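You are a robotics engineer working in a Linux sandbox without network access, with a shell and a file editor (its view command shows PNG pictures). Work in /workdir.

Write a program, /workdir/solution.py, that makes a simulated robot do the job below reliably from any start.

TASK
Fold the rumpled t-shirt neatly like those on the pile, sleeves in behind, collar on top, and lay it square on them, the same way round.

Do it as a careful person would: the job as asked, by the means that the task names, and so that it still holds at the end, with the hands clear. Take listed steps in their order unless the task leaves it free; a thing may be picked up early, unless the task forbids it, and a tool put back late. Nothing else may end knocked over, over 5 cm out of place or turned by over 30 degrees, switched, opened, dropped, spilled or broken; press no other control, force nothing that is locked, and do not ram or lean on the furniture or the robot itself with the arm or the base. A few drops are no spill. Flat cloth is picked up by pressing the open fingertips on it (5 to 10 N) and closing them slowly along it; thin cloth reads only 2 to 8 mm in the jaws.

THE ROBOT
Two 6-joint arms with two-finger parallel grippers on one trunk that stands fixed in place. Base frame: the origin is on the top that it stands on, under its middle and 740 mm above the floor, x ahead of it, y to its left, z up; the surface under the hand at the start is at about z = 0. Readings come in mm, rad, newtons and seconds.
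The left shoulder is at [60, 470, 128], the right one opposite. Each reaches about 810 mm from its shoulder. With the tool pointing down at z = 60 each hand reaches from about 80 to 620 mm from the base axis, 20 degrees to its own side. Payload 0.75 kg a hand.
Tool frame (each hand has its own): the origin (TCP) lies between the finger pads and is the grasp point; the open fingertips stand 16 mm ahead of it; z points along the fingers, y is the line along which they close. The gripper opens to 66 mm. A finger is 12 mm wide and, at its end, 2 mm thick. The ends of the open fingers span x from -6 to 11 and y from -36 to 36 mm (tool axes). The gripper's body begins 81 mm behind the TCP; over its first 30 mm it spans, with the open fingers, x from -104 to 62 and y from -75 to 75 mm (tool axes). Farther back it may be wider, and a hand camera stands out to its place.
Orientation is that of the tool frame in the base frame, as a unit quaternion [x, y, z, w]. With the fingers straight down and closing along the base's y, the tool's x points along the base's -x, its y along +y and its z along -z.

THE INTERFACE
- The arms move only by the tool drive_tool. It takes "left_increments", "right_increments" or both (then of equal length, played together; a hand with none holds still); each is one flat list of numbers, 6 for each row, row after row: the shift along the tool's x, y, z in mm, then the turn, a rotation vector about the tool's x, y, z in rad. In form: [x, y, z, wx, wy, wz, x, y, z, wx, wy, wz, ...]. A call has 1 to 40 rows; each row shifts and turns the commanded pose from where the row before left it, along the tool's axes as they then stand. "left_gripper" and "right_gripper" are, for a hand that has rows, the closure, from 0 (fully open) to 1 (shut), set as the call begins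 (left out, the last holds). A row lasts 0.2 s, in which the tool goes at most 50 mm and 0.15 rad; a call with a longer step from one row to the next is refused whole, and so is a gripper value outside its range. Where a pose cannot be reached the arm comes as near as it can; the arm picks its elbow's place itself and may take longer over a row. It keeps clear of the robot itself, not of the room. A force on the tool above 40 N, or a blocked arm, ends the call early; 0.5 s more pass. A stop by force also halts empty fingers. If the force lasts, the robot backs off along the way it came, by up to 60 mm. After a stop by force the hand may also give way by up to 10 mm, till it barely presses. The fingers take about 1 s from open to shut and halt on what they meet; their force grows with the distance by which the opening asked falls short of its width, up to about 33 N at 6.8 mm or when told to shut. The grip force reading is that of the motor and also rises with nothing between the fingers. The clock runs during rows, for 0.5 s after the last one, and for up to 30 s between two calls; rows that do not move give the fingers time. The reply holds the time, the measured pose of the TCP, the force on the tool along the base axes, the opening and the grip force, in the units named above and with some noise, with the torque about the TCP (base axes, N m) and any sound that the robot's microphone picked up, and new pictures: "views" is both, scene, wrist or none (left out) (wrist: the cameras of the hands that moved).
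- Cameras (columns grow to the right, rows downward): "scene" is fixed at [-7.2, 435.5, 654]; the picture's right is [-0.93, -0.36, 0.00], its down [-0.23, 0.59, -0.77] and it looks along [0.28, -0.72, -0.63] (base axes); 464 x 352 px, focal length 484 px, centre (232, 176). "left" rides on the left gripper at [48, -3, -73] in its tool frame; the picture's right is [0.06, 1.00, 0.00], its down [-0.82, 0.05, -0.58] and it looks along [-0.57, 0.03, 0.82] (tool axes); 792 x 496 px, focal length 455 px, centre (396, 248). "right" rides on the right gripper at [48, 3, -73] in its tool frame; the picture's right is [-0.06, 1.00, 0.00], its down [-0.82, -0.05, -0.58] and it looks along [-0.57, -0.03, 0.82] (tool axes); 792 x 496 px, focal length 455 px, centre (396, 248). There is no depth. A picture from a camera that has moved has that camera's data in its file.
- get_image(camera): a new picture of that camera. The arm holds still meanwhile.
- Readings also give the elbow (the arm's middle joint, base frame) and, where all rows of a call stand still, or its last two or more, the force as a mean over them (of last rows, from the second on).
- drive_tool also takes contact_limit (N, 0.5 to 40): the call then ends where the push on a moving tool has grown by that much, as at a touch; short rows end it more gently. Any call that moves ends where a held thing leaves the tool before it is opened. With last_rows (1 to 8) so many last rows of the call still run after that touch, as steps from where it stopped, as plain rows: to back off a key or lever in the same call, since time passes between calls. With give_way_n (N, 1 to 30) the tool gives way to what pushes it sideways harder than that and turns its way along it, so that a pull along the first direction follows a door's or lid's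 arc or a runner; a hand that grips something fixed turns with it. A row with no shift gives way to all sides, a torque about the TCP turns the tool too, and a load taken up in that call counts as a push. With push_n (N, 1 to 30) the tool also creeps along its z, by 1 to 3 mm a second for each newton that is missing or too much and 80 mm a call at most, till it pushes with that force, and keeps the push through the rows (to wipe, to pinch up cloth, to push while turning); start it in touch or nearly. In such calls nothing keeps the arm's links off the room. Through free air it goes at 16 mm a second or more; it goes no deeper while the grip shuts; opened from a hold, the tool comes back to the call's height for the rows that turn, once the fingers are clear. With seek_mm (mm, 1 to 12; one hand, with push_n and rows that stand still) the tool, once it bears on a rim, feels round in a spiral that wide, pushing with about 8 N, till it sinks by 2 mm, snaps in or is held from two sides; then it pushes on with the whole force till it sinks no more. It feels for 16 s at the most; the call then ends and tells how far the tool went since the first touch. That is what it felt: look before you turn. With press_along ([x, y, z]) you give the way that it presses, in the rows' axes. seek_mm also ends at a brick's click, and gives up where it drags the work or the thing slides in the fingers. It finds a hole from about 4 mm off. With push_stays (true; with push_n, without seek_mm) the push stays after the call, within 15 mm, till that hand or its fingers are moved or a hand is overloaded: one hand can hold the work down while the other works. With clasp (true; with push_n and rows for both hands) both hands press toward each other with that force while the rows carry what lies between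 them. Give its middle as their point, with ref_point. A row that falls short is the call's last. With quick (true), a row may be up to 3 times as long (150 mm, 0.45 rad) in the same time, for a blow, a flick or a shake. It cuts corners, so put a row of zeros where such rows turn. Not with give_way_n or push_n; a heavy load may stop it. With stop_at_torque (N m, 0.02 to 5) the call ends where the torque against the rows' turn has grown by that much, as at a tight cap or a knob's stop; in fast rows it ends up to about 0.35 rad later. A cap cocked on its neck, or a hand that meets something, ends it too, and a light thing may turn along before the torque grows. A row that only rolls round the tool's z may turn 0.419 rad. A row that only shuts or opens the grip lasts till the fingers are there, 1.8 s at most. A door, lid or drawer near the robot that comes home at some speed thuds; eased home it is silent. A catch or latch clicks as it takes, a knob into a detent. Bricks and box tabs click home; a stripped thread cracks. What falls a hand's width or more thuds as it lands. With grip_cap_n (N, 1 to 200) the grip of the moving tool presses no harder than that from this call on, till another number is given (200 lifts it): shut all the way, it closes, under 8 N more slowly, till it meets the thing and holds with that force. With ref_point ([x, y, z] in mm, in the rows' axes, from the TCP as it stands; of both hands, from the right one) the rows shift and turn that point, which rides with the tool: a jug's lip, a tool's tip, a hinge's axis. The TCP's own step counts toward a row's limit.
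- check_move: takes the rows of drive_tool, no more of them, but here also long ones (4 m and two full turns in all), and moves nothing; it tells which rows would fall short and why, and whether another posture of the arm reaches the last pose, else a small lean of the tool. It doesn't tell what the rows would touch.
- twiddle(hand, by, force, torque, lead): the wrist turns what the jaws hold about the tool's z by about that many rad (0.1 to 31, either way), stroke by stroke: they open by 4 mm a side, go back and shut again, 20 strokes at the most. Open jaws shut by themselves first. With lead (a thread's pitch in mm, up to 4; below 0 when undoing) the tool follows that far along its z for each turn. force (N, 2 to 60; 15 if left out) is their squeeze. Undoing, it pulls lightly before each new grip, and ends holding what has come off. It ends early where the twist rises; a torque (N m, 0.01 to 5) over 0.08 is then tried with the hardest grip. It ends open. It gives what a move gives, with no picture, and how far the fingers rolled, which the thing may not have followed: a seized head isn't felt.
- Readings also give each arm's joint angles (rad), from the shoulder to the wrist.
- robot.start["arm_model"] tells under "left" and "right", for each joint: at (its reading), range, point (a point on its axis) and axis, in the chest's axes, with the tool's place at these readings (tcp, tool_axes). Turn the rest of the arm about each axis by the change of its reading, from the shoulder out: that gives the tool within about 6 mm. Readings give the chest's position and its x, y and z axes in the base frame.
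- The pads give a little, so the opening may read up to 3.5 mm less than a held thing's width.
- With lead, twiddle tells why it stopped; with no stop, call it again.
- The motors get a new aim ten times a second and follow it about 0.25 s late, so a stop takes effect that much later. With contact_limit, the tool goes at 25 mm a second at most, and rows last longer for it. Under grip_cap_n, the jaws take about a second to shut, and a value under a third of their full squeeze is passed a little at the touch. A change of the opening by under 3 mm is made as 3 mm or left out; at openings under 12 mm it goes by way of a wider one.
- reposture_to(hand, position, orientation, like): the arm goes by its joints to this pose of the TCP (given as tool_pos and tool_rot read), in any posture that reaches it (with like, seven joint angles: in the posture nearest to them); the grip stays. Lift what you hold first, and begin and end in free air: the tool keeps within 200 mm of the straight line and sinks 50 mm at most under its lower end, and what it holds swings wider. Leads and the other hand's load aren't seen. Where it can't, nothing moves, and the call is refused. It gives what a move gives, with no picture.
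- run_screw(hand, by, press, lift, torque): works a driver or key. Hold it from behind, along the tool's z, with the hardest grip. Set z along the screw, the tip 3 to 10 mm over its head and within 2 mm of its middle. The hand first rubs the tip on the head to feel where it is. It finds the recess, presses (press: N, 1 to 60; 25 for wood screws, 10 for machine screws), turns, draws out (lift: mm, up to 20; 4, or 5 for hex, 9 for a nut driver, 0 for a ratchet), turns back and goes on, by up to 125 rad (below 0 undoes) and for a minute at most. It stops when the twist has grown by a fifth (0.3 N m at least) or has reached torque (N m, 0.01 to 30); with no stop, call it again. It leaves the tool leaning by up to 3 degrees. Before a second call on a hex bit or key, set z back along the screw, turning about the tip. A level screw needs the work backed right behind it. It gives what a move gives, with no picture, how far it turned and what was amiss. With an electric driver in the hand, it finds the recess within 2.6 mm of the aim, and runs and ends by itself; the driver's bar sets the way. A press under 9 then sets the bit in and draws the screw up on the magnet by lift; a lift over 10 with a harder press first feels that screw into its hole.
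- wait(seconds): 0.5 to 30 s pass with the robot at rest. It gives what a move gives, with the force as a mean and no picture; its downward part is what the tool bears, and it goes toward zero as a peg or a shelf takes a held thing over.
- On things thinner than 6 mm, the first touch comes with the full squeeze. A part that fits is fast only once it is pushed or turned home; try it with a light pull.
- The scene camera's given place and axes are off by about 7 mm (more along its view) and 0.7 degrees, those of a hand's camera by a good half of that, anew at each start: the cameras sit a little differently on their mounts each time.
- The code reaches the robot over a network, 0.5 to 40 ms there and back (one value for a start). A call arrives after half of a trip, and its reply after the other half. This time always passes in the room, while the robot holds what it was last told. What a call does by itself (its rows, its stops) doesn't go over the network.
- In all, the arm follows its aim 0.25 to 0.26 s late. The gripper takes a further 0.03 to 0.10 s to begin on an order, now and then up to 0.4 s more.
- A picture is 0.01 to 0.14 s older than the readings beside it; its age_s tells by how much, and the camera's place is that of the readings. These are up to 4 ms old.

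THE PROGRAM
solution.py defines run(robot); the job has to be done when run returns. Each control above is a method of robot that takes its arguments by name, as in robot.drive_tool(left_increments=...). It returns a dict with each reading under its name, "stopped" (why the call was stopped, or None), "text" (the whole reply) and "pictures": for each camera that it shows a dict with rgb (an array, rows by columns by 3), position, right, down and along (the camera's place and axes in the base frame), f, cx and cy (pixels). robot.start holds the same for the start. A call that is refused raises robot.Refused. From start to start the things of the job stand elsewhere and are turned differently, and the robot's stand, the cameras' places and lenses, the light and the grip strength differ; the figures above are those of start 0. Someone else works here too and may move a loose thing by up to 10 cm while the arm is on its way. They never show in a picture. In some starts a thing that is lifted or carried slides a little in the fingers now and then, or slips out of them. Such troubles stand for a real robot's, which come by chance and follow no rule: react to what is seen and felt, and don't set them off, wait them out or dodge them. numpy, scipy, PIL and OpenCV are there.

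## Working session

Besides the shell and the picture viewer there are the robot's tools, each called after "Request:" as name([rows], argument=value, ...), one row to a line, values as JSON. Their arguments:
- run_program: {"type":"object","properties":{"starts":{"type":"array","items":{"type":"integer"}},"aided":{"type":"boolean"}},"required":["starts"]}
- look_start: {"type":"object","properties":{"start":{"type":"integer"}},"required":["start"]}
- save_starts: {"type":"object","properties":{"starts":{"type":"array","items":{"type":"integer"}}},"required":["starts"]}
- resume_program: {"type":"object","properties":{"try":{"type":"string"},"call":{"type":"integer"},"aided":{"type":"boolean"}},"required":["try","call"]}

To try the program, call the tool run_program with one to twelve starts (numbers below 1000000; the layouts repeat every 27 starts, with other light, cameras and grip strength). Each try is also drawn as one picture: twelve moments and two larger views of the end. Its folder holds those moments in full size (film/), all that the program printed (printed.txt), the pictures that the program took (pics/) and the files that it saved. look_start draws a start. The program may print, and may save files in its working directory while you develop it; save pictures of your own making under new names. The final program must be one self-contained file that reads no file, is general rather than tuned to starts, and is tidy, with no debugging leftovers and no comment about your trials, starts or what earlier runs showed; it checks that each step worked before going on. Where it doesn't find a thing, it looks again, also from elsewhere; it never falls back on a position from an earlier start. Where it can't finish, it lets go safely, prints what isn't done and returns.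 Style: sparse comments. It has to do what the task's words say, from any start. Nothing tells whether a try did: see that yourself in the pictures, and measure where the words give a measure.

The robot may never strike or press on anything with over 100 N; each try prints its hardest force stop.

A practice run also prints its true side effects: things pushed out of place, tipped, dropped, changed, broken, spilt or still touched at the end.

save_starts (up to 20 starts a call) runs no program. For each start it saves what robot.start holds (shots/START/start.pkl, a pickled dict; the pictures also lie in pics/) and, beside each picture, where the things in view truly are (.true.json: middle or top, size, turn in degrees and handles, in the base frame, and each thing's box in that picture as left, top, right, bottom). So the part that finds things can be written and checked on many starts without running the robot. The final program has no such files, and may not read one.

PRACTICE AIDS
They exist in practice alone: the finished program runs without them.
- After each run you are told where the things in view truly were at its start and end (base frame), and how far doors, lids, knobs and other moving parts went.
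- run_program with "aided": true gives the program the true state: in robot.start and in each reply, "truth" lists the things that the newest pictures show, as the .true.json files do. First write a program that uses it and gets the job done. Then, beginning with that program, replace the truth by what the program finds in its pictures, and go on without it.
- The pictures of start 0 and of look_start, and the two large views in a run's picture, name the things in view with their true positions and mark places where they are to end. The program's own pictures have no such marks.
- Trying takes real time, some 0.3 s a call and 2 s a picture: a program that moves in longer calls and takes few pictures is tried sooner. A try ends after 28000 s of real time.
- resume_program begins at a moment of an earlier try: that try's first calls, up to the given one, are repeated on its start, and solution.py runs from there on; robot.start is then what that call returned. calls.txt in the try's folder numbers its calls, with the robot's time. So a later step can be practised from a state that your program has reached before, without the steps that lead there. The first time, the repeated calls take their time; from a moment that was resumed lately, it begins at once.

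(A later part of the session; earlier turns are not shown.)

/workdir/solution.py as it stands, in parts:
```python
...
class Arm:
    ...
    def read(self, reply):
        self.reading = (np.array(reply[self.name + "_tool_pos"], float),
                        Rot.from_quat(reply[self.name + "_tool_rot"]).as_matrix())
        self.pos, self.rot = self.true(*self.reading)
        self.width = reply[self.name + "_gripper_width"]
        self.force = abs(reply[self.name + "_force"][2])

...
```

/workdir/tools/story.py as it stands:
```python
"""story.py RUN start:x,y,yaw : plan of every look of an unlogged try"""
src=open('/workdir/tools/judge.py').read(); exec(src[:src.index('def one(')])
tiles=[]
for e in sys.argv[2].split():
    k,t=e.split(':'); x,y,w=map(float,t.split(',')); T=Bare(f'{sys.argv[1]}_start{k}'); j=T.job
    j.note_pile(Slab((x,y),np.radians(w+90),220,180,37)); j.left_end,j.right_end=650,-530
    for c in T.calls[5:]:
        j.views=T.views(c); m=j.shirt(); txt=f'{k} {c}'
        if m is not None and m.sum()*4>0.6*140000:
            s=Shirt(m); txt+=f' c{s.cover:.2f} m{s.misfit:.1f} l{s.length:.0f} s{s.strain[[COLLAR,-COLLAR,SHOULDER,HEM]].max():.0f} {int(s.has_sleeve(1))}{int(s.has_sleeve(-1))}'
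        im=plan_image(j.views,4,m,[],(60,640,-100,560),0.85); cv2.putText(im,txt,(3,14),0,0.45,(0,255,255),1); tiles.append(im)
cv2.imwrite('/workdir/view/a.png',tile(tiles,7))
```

Request:
run_program(starts=[540000,540002,540005,540007,540008,540009,540010,540012,540015,540018,540021,540024])

```text
start 540000: the program ran to its end; ended at 261 s after 117 calls; force stops 0; side effects: none; picture: runs/050_start540000/film.png
truly, at the start (base frame, mm): orange t-shirt middle [238.0, -40.0, 26.0], its own corners (two of the hem, then the upper outer ends) [[253.0, -52.0, 1.0], [236.0, 13.0, 1.0], [225.0, 54.0, 5.0], [280.0, -130.0, 1.0]], the middle of its top edge [269.0, 70.0, 1.0], 24% lying open; folded orange t-shirt middle [175.0, -274.0, 31.0], turned -97.0 degrees; folded orange t-shirt middle [184.0, -289.0, 10.0], turned -100.0 degrees
truly, at the end (base frame, mm): orange t-shirt middle [163.0, -269.0, 55.0], its own corners (two of the hem, then the upper outer ends) [[237.0, -241.0, 52.0], [229.0, -295.0, 55.0], [210.0, -236.0, 62.0], [126.0, -247.0, 52.0]], the middle of its top edge [278.0, -278.0, 43.0], 29% lying open
The shirt lies folded on the pile.

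start 540002: the program ran to its end; ended at 265 s after 117 calls; force stops 0; side effects: none; picture: runs/050_start540002/film.png
truly, at the start (base frame, mm): orange t-shirt middle [234.0, 22.0, 26.0], its own corners (two of the hem, then the upper outer ends) [[249.0, 9.0, 1.0], [236.0, 75.0, 1.0], [228.0, 116.0, 5.0], [271.0, -69.0, 1.0]], the middle of its top edge [273.0, 130.0, 1.0], 24% lying open; folded orange t-shirt middle [249.0, -203.0, 31.0], turned -67.0 degrees; folded orange t-shirt middle [262.0, -207.0, 10.0], turned -69.0 degrees
truly, at the end (base frame, mm): orange t-shirt middle [234.0, -206.0, 54.0], its own corners (two of the hem, then the upper outer ends) [[295.0, -159.0, 51.0], [320.0, -212.0, 52.0], [236.0, -184.0, 50.0], [214.0, -192.0, 55.0]], the middle of its top edge [343.0, -173.0, 45.0], 29% lying open
The shirt lies folded on the pile.

start 540005: the program ran to its end; ended at 296 s after 129 calls; force stops 0; side effects: none; picture: runs/050_start540005/film.png
truly, at the start (base frame, mm): orange t-shirt middle [170.0, -52.0, 26.0], its own corners (two of the hem, then the upper outer ends) [[186.0, -62.0, 1.0], [164.0, 1.0, 1.0], [149.0, 41.0, 5.0], [221.0, -137.0, 1.0]], the middle of its top edge [192.0, 61.0, 1.0], 24% lying open; folded orange t-shirt middle [281.0, -337.0, 31.0], turned -88.0 degrees; folded orange t-shirt middle [292.0, -344.0, 10.0], turned -91.0 degrees
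truly, at the end (base frame, mm): orange t-shirt middle [271.0, -335.0, 54.0], its own corners (two of the hem, then the upper outer ends) [[349.0, -280.0, 54.0], [346.0, -356.0, 49.0], [321.0, -293.0, 64.0], [261.0, -334.0, 45.0]], the middle of its top edge [384.0, -326.0, 46.0], 29% lying open; folded orange t-shirt middle [281.0, -334.0, 31.0], turned -87.0 degrees; folded orange t-shirt middle [294.0, -340.0, 10.0], turned -90.0 degrees
The shirt lies folded on the pile.

start 540007: the program ran to its end; ended at 374 s after 160 calls; force stops 0; side effects: none; picture: runs/050_start540007/film.png
truly, at the start (base frame, mm): orange t-shirt middle [254.0, 144.0, 26.0], its own corners (two of the hem, then the upper outer ends) [[272.0, 139.0, 1.0], [235.0, 194.0, 1.0], [212.0, 229.0, 5.0], [324.0, 74.0, 1.0]], the middle of its top edge [248.0, 259.0, 1.0], 24% lying open; folded orange t-shirt middle [122.0, -178.0, 31.0], turned -83.0 degrees
truly, at the end (base frame, mm): orange t-shirt middle [114.0, -174.0, 54.0], its own corners (two of the hem, then the upper outer ends) [[190.0, -134.0, 54.0], [186.0, -204.0, 47.0], [167.0, -121.0, 57.0], [96.0, -208.0, 51.0]], the middle of its top edge [231.0, -159.0, 43.0], 28% lying open
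The shirt lies folded on the pile.

start 540008: the program ran to its end; ended at 272 s after 117 calls; force stops 0; side effects: none; picture: runs/050_start540008/film.png
truly, at the start (base frame, mm): orange t-shirt middle [265.0, 38.0, 26.0], its own corners (two of the hem, then the upper outer ends) [[284.0, 34.0, 1.0], [242.0, 86.0, 1.0], [216.0, 119.0, 5.0], [340.0, -26.0, 1.0]], the middle of its top edge [250.0, 152.0, 1.0], 24% lying open; folded orange t-shirt middle [308.0, -294.0, 31.0], turned -119.0 degrees; folded orange t-shirt middle [312.0, -301.0, 10.0], turned -121.0 degrees
truly, at the end (base frame, mm): orange t-shirt middle [295.0, -289.0, 54.0], its own corners (two of the hem, then the upper outer ends) [[392.0, -292.0, 59.0], [351.0, -351.0, 51.0], [344.0, -263.0, 56.0], [275.0, -290.0, 46.0]], the middle of its top edge [396.0, -340.0, 43.0], 29% lying open; folded orange t-shirt middle [308.0, -292.0, 31.0], turned -116.0 degrees; folded orange t-shirt middle [312.0, -299.0, 10.0], turned -120.0 degrees
The shirt lies folded on the pile.

start 540009: the program ran to its end; ended at 436 s after 191 calls; force stops 0; side effects: none; picture: runs/050_start540009/film.png
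truly, at the start (base frame, mm): orange t-shirt middle [248.0, -20.0, 26.0], its own corners (two of the hem, then the upper outer ends) [[265.0, -29.0, 1.0], [239.0, 33.0, 1.0], [222.0, 72.0, 5.0], [303.0, -102.0, 1.0]], the middle of its top edge [264.0, 94.0, 1.0], 24% lying open; folded orange t-shirt middle [144.0, -256.0, 31.0], turned -93.0 degrees
truly, at the end (base frame, mm): orange t-shirt middle [135.0, -259.0, 55.0], its own corners (two of the hem, then the upper outer ends) [[213.0, -240.0, 52.0], [204.0, -295.0, 52.0], [149.0, -246.0, 49.0], [116.0, -247.0, 56.0]], the middle of its top edge [251.0, -266.0, 43.0], 29% lying open
The shirt lies folded on the pile.

start 540010: the program ran to its end; ended at 268 s after 120 calls; force stops 0; side effects: none; picture: runs/050_start540010/film.png
truly, at the start (base frame, mm): orange t-shirt middle [263.0, 116.0, 26.0], its own corners (two of the hem, then the upper outer ends) [[280.0, 109.0, 1.0], [248.0, 167.0, 1.0], [227.0, 204.0, 5.0], [327.0, 40.0, 1.0]], the middle of its top edge [266.0, 231.0, 1.0], 24% lying open; folded orange t-shirt middle [270.0, -272.0, 31.0], turned -71.0 degrees; folded orange t-shirt middle [283.0, -273.0, 10.0], turned -74.0 degrees
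truly, at the end (base frame, mm): orange t-shirt middle [263.0, -274.0, 55.0], its own corners (two of the hem, then the upper outer ends) [[318.0, -220.0, 59.0], [344.0, -273.0, 51.0], [285.0, -222.0, 64.0], [253.0, -280.0, 47.0]], the middle of its top edge [377.0, -240.0, 44.0], 29% lying open; folded orange t-shirt middle [270.0, -272.0, 31.0], turned -71.0 degrees; folded orange t-shirt middle [283.0, -273.0, 10.0], turned -74.0 degrees
The shirt lies folded on the pile.

start 540012: the program ran to its end; ended at 791 s after 344 calls; force stops 0; side effects: none; picture: runs/050_start540012/film.png
truly, at the start (base frame, mm): orange t-shirt middle [173.0, 64.0, 26.0], its own corners (two of the hem, then the upper outer ends) [[187.0, 51.0, 1.0], [178.0, 118.0, 1.0], [172.0, 159.0, 5.0], [205.0, -29.0, 1.0]], the middle of its top edge [218.0, 170.0, 1.0], 24% lying open; folded orange t-shirt middle [210.0, -279.0, 31.0], turned -101.0 degrees; folded orange t-shirt middle [219.0, -293.0, 10.0], turned -103.0 degrees
truly, at the end (base frame, mm): orange t-shirt middle [199.0, -270.0, 54.0], its own corners (two of the hem, then the upper outer ends) [[272.0, -262.0, 51.0], [272.0, -322.0, 44.0], [204.0, -259.0, 50.0], [187.0, -219.0, 51.0]], the middle of its top edge [314.0, -303.0, 43.0], 30% lying open; folded orange t-shirt middle [210.0, -279.0, 31.0], turned -101.0 degrees
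The shirt lies folded on the pile.

start 540015: the program ran to its end; ended at 257 s after 117 calls; force stops 0; side effects: none; picture: runs/050_start540015/film.png
truly, at the start (base frame, mm): orange t-shirt middle [272.0, 152.0, 26.0], its own corners (two of the hem, then the upper outer ends) [[288.0, 142.0, 1.0], [265.0, 205.0, 1.0], [250.0, 244.0, 5.0], [324.0, 68.0, 1.0]], the middle of its top edge [293.0, 265.0, 1.0], 24% lying open; folded orange t-shirt middle [213.0, -181.0, 31.0], turned -69.0 degrees; folded orange t-shirt middle [226.0, -183.0, 10.0], turned -71.0 degrees
truly, at the end (base frame, mm): orange t-shirt middle [207.0, -184.0, 54.0], its own corners (two of the hem, then the upper outer ends) [[267.0, -132.0, 52.0], [291.0, -193.0, 52.0], [243.0, -123.0, 55.0], [179.0, -173.0, 55.0]], the middle of its top edge [322.0, -157.0, 43.0], 30% lying open
The shirt lies folded on the pile.

start 540018: the program ran to its end; ended at 731 s after 312 calls; force stops 0; side effects: none; picture: runs/050_start540018/film.png
truly, at the start (base frame, mm): orange t-shirt middle [247.0, 96.0, 26.0], its own corners (two of the hem, then the upper outer ends) [[266.0, 96.0, 1.0], [213.0, 137.0, 1.0], [179.0, 162.0, 5.0], [335.0, 52.0, 1.0]], the middle of its top edge [204.0, 203.0, 1.0], 24% lying open; folded orange t-shirt middle [246.0, -284.0, 31.0], turned -108.0 degrees; folded orange t-shirt middle [253.0, -293.0, 10.0], turned -111.0 degrees
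truly, at the end (base frame, mm): orange t-shirt middle [224.0, -286.0, 54.0], its own corners (two of the hem, then the upper outer ends) [[312.0, -261.0, 55.0], [288.0, -327.0, 48.0], [232.0, -262.0, 46.0], [203.0, -255.0, 55.0]], the middle of its top edge [342.0, -316.0, 43.0], 29% lying open; folded orange t-shirt middle [247.0, -283.0, 31.0], turned -108.0 degrees; folded orange t-shirt middle [253.0, -293.0, 10.0], turned -111.0 degrees
The shirt lies folded on the pile.

start 540021: the program ran to its end; ended at 395 s after 172 calls; force stops 0; side effects: none; picture: runs/050_start540021/film.png
truly, at the start (base frame, mm): orange t-shirt middle [192.0, 121.0, 26.0], its own corners (two of the hem, then the upper outer ends) [[209.0, 113.0, 1.0], [182.0, 174.0, 1.0], [164.0, 212.0, 5.0], [250.0, 40.0, 1.0]], the middle of its top edge [205.0, 236.0, 1.0], 24% lying open; folded orange t-shirt middle [236.0, -271.0, 31.0], turned -74.0 degrees; folded orange t-shirt middle [249.0, -270.0, 10.0], turned -76.0 degrees
truly, at the end (base frame, mm): orange t-shirt middle [223.0, -272.0, 55.0], its own corners (two of the hem, then the upper outer ends) [[283.0, -222.0, 55.0], [305.0, -281.0, 50.0], [257.0, -214.0, 59.0], [181.0, -282.0, 47.0]], the middle of its top edge [336.0, -233.0, 44.0], 28% lying open; folded orange t-shirt middle [236.0, -271.0, 31.0], turned -74.0 degrees; folded orange t-shirt middle [249.0, -270.0, 10.0], turned -76.0 degrees
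The shirt lies folded on the pile.

start 540024: the program ran to its end; ended at 264 s after 118 calls; force stops 0; side effects: none; picture: runs/050_start540024/film.png
truly, at the start (base frame, mm): orange t-shirt middle [246.0, 64.0, 26.0], its own corners (two of the hem, then the upper outer ends) [[262.0, 52.0, 1.0], [245.0, 117.0, 1.0], [234.0, 158.0, 5.0], [289.0, -26.0, 1.0]], the middle of its top edge [279.0, 174.0, 1.0], 24% lying open; folded orange t-shirt middle [108.0, -223.0, 31.0], turned -89.0 degrees; folded orange t-shirt middle [119.0, -230.0, 10.0], turned -91.0 degrees
truly, at the end (base frame, mm): orange t-shirt middle [99.0, -221.0, 53.0], its own corners (two of the hem, then the upper outer ends) [[170.0, -137.0, 50.0], [182.0, -253.0, 49.0], [120.0, -182.0, 55.0], [97.0, -235.0, 46.0]], the middle of its top edge [216.0, -210.0, 43.0], 29% lying open
The shirt lies folded on the pile.
```

```bash
cd /workdir; A="540000:175,-274,-97 540002:249,-203,-67 540005:281,-334,-87 540007:122,-178,-83 540008:308,-292,-116 540009:144,-256,-93 540010:270,-272,-71 540012:210,-279,-101 540015:213,-181,-69 540018:247,-283,-108 540021:236,-271,-74 540024:108,-223,-89"; OMP_NUM_THREADS=1 python3 tools/relief.py "$(for a in $A; do echo -n "050:$a "; done)"; cp view/a.png view/b.png; OMP_NUM_THREADS=1 python3 tools/judge.py 050 "$A"
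```

```text
050 540000 mean 64 p98 72 sd 6.6 rough 5.7 n 7254
050 540002 mean 62 p98 70 sd 4.6 rough 4.2 n 8382
050 540005 mean 67 p98 75 sd 5.7 rough 5.5 n 6801
050 540007 mean 64 p98 70 sd 4.6 rough 3.6 n 8098
050 540008 mean 68 p98 74 sd 3.1 rough 2.5 n 8388
050 540009 mean 63 p98 72 sd 6.1 rough 5.6 n 6967
050 540010 mean 65 p98 74 sd 4.6 rough 3.6 n 8097
050 540012 mean 64 p98 74 sd 5.6 rough 4.6 n 8281
050 540015 mean 65 p98 72 sd 4.1 rough 3.6 n 8216
050 540018 mean 65 p98 74 sd 6.7 rough 5.3 n 8420
050 540021 mean 63 p98 70 sd 4.0 rough 3.2 n 8358
050 540024 mean 67 p98 75 sd 4.0 rough 2.6 n 8348
050 [64.9 72.6  5.   4.2]
540000 size 229 x 198  beyond the pile: collar -2 fold 3 left 5 right 5  print [-16. -16.] turn 5 top 67.0
540002 size 235 x 209  beyond the pile: collar 1 fold 6 left 12 right 8  print [-23. -19.] turn -5 top 64.0
540005 size 229 x 203  beyond the pile: collar -2 fold 2 left 11 right 3  print [-15.  -6.] turn 1 top 70.0
540007 size 224 x 192  beyond the pile: collar -0 fold -4 left 7 right -3  print [-20.   1.] turn -3 top 67.0
540008 size 228 x 198  beyond the pile: collar -9 fold 9 left 4 right 6  print [-29. -13.] turn -0 top 70.0
540009 size 231 x 176  beyond the pile: collar 8 fold -6 left 1 right -13  print [-11. -16.] turn 0 top 67.0
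540010 size 234 x 198  beyond the pile: collar 8 fold -2 left 8 right 1  print [-15. -11.] turn -1 top 67.0
540012 size 234 x 212  beyond the pile: collar 5 fold -0 left 18 right 5  print [-20. -16.] turn -2 top 67.0
540015 size 231 x 205  beyond the pile: collar 5 fold -3 left 5 right 11  print [-18. -20.] turn -6 top 67.0
540018 size 230 x 206  beyond the pile: collar -6 fold 6 left 1 right 16  print [-19. -30.] turn 3 top 70.0
540021 size 233 x 187  beyond the pile: collar 4 fold 0 left 1 right -2  print [-21.  -5.] turn -1 top 64.0
540024 size 228 x 209  beyond the pile: collar 12 fold -13 left 15 right 5  print [ -5. -11.] turn 3 top 67.0
```

View /workdir/view/a.png

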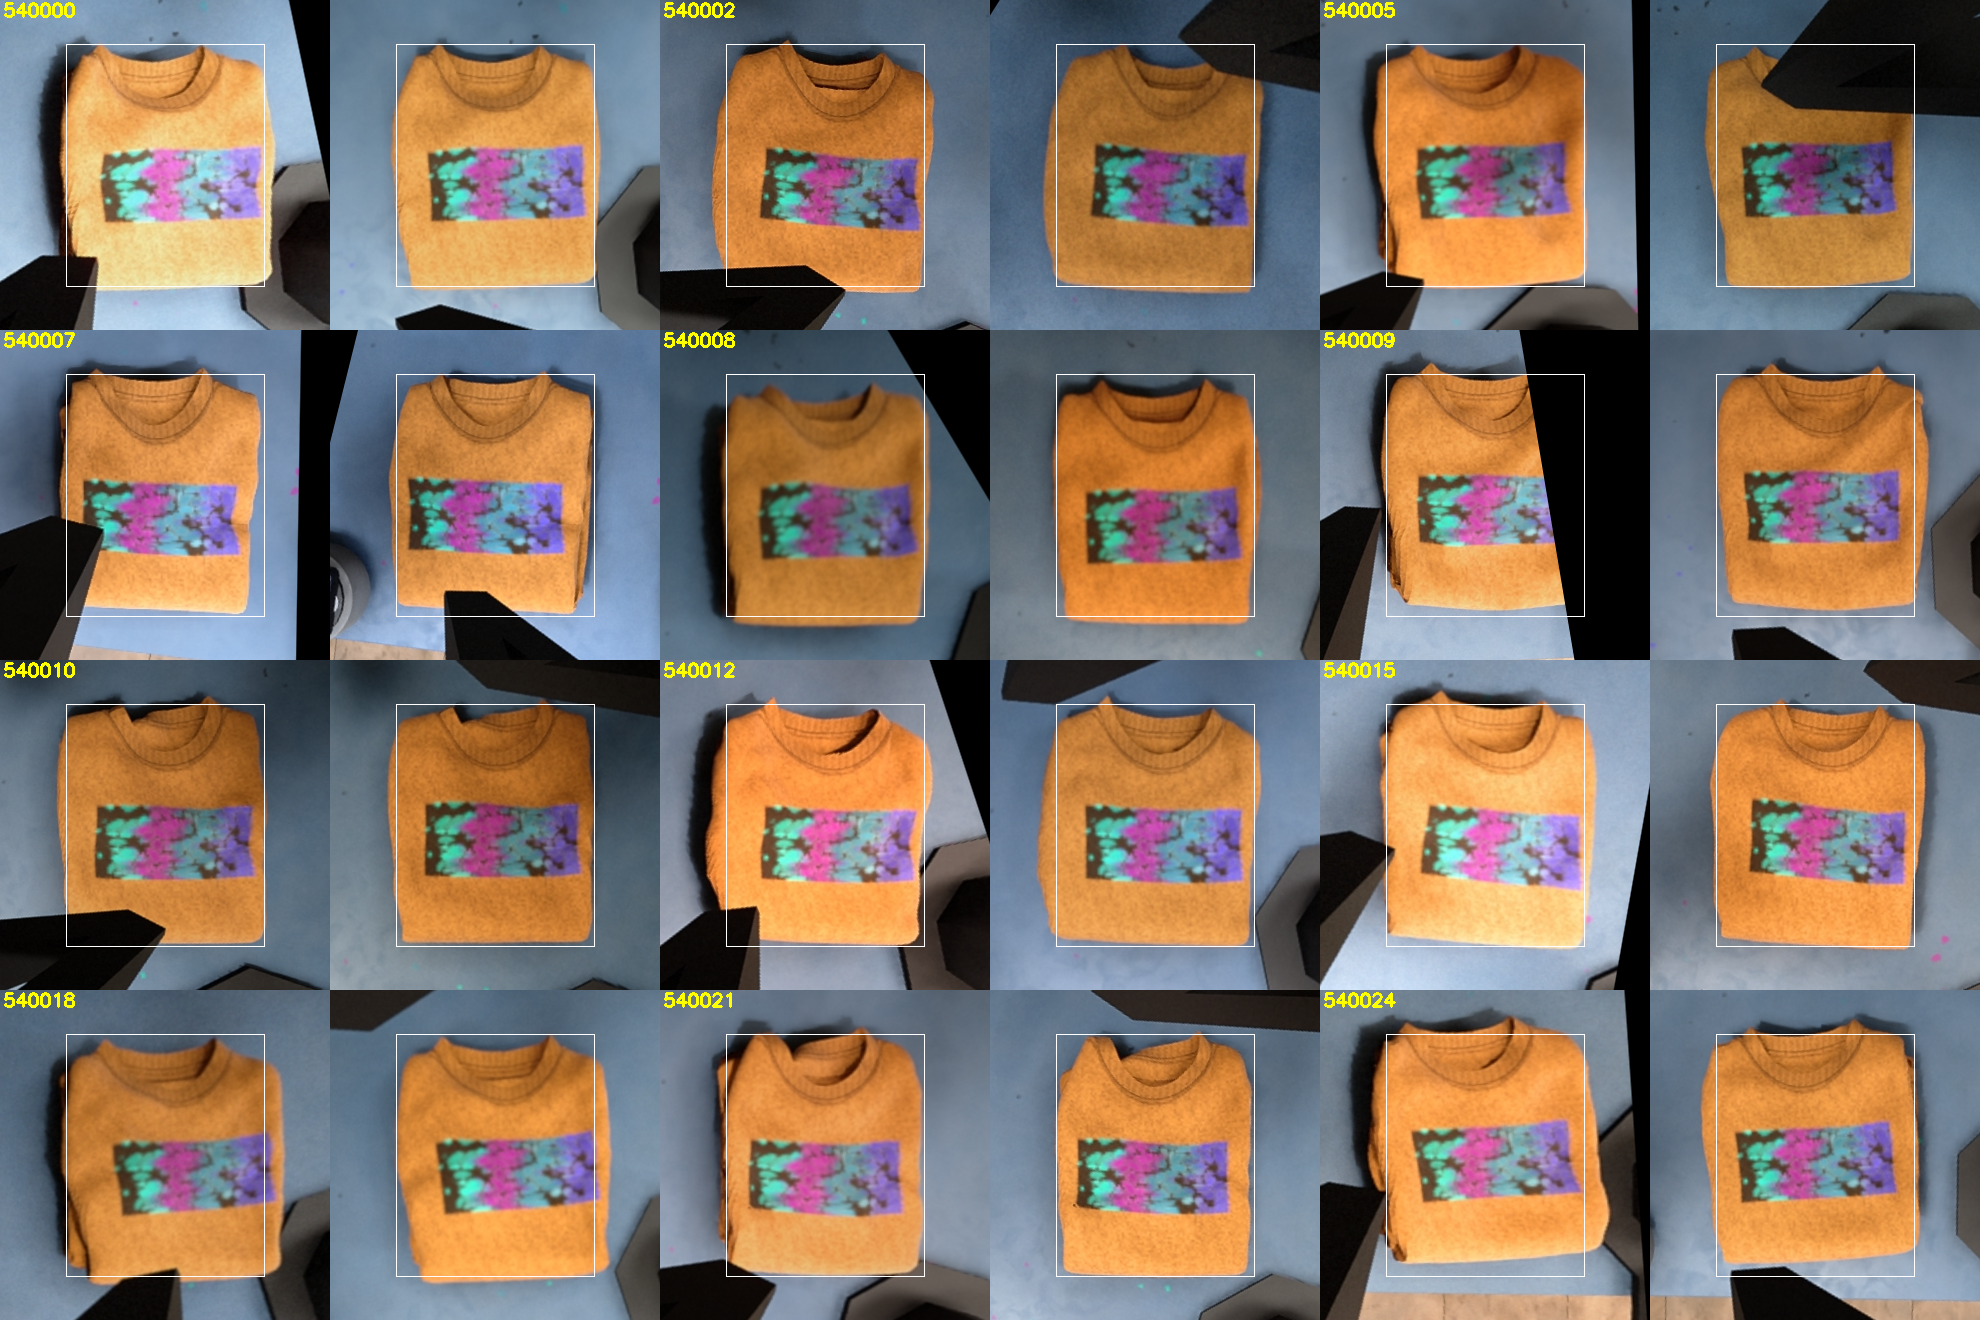

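View /workdir/view/b.png

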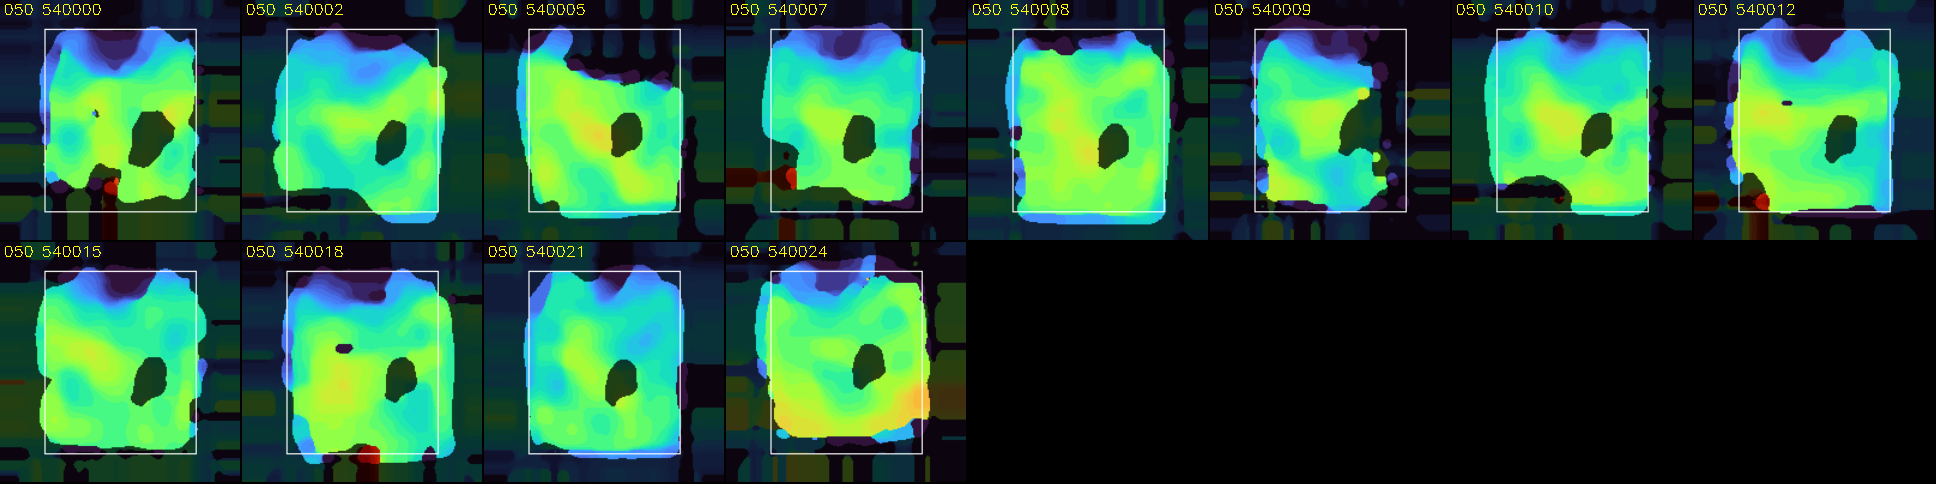

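```bash
cd /workdir && cmp solution.py final_050.py && cmp solution.py runs/050_start540012/solution.py && echo same; cat runs/050_start*/printed.txt | sort | uniq -c; sed -i 's/,0.85)/,0.62)/; s/tile(tiles,7)/tile(tiles,10)/' tools/story.py; OMP_NUM_THREADS=1 python3 tools/story.py 050 "540012:210,-279,-101 540018:247,-283,-108"; cp view/a.png view/b.png; OMP_NUM_THREADS=1 python3 tools/story.py 050 "540007:122,-178,-83 540009:144,-256,-93 540021:236,-271,-74"
```

```text
same
     12 The shirt lies folded on the pile.
```

View /workdir/view/b.png

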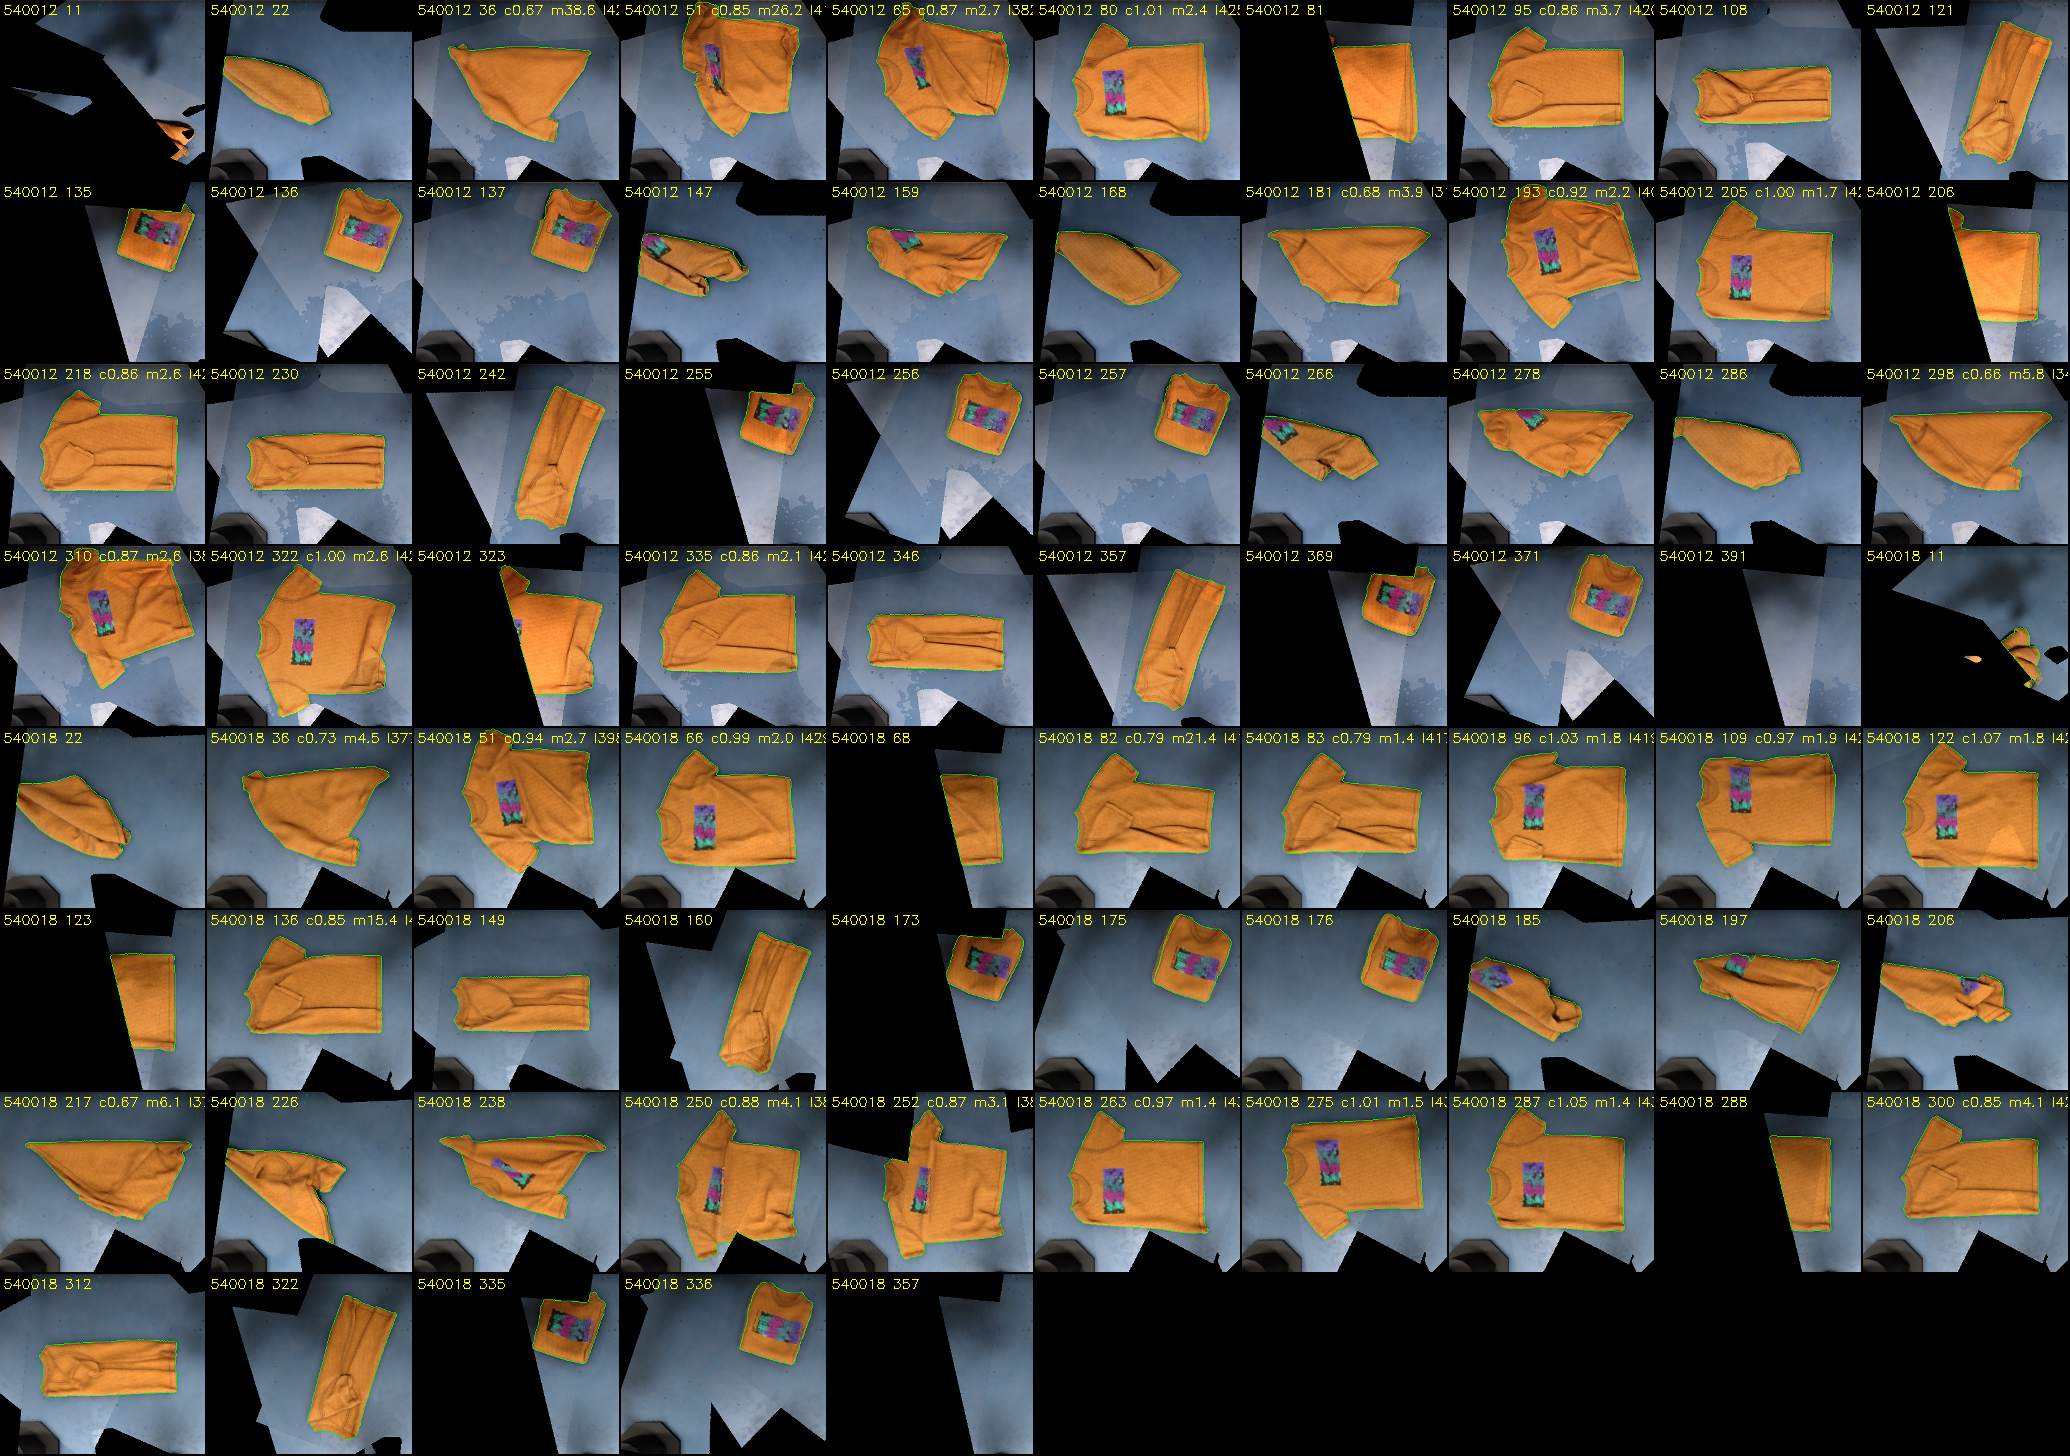

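View /workdir/view/a.png

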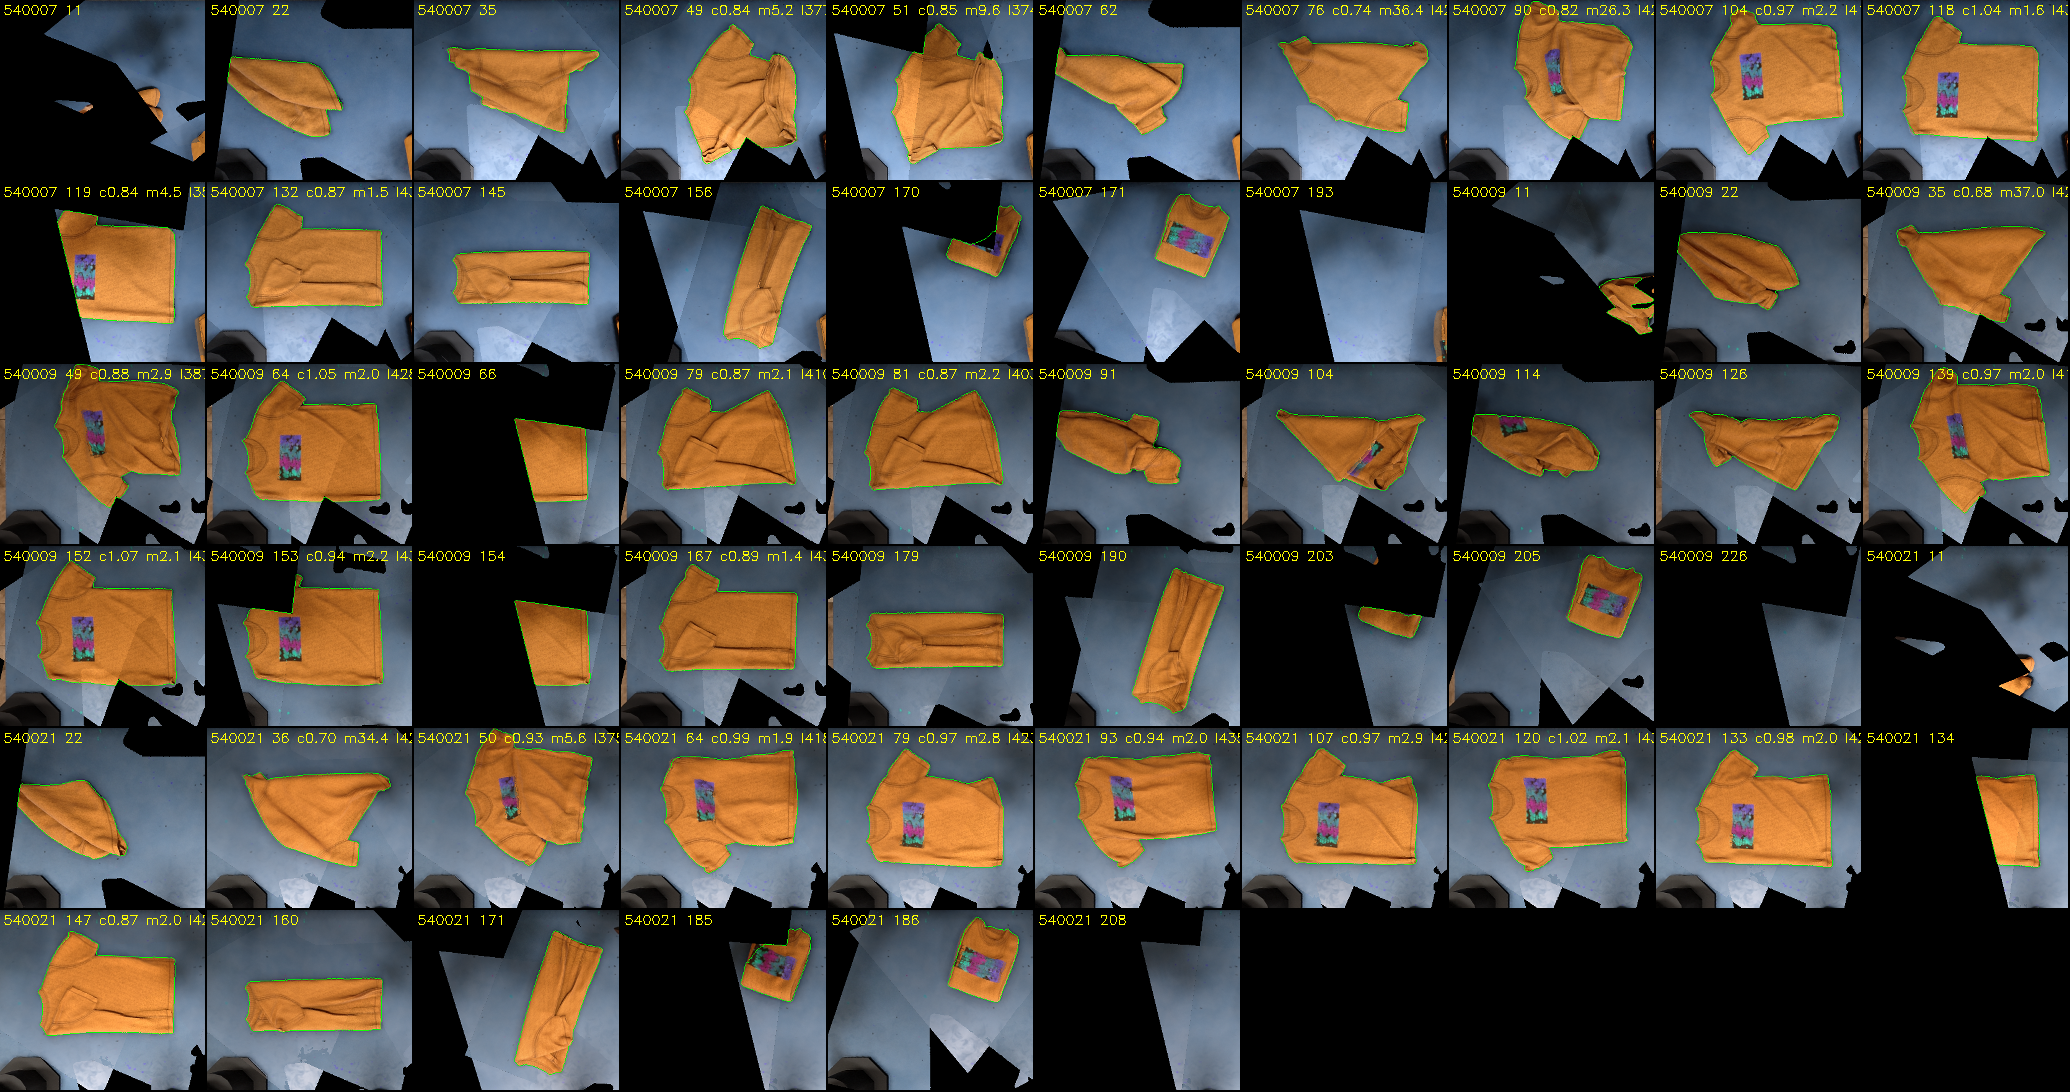

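```bash
cd /workdir && f=$(find . -name 'final_050.py' | head -1) && cmp solution.py "$f" && echo "identical to $f" && python3 -c "import ast;ast.parse(open('solution.py').read());print('parses')" && wc -l solution.py && grep -nE '^(import|from) ' solution.py && (grep -nE 'open\(|truth|pickle|imwrite|\.save\(|np\.load' solution.py || echo 'no file access / truth use')
```

```text
identical to ./final_050.py
parses
1410 solution.py
2:import contextlib
3:import copy
4:import functools
5:import itertools
6:import math
7:import re
9:import cv2
10:import numpy as np
11:from scipy import ndimage, optimize
12:from scipy.spatial.transform import Rotation as Rot
663:    def is_open(self):
1189:            holds = [(self.hang_by_shoulder, shirt, side) for side in sorted(doubt, key=doubt.get) if shirt.is_open()]
```

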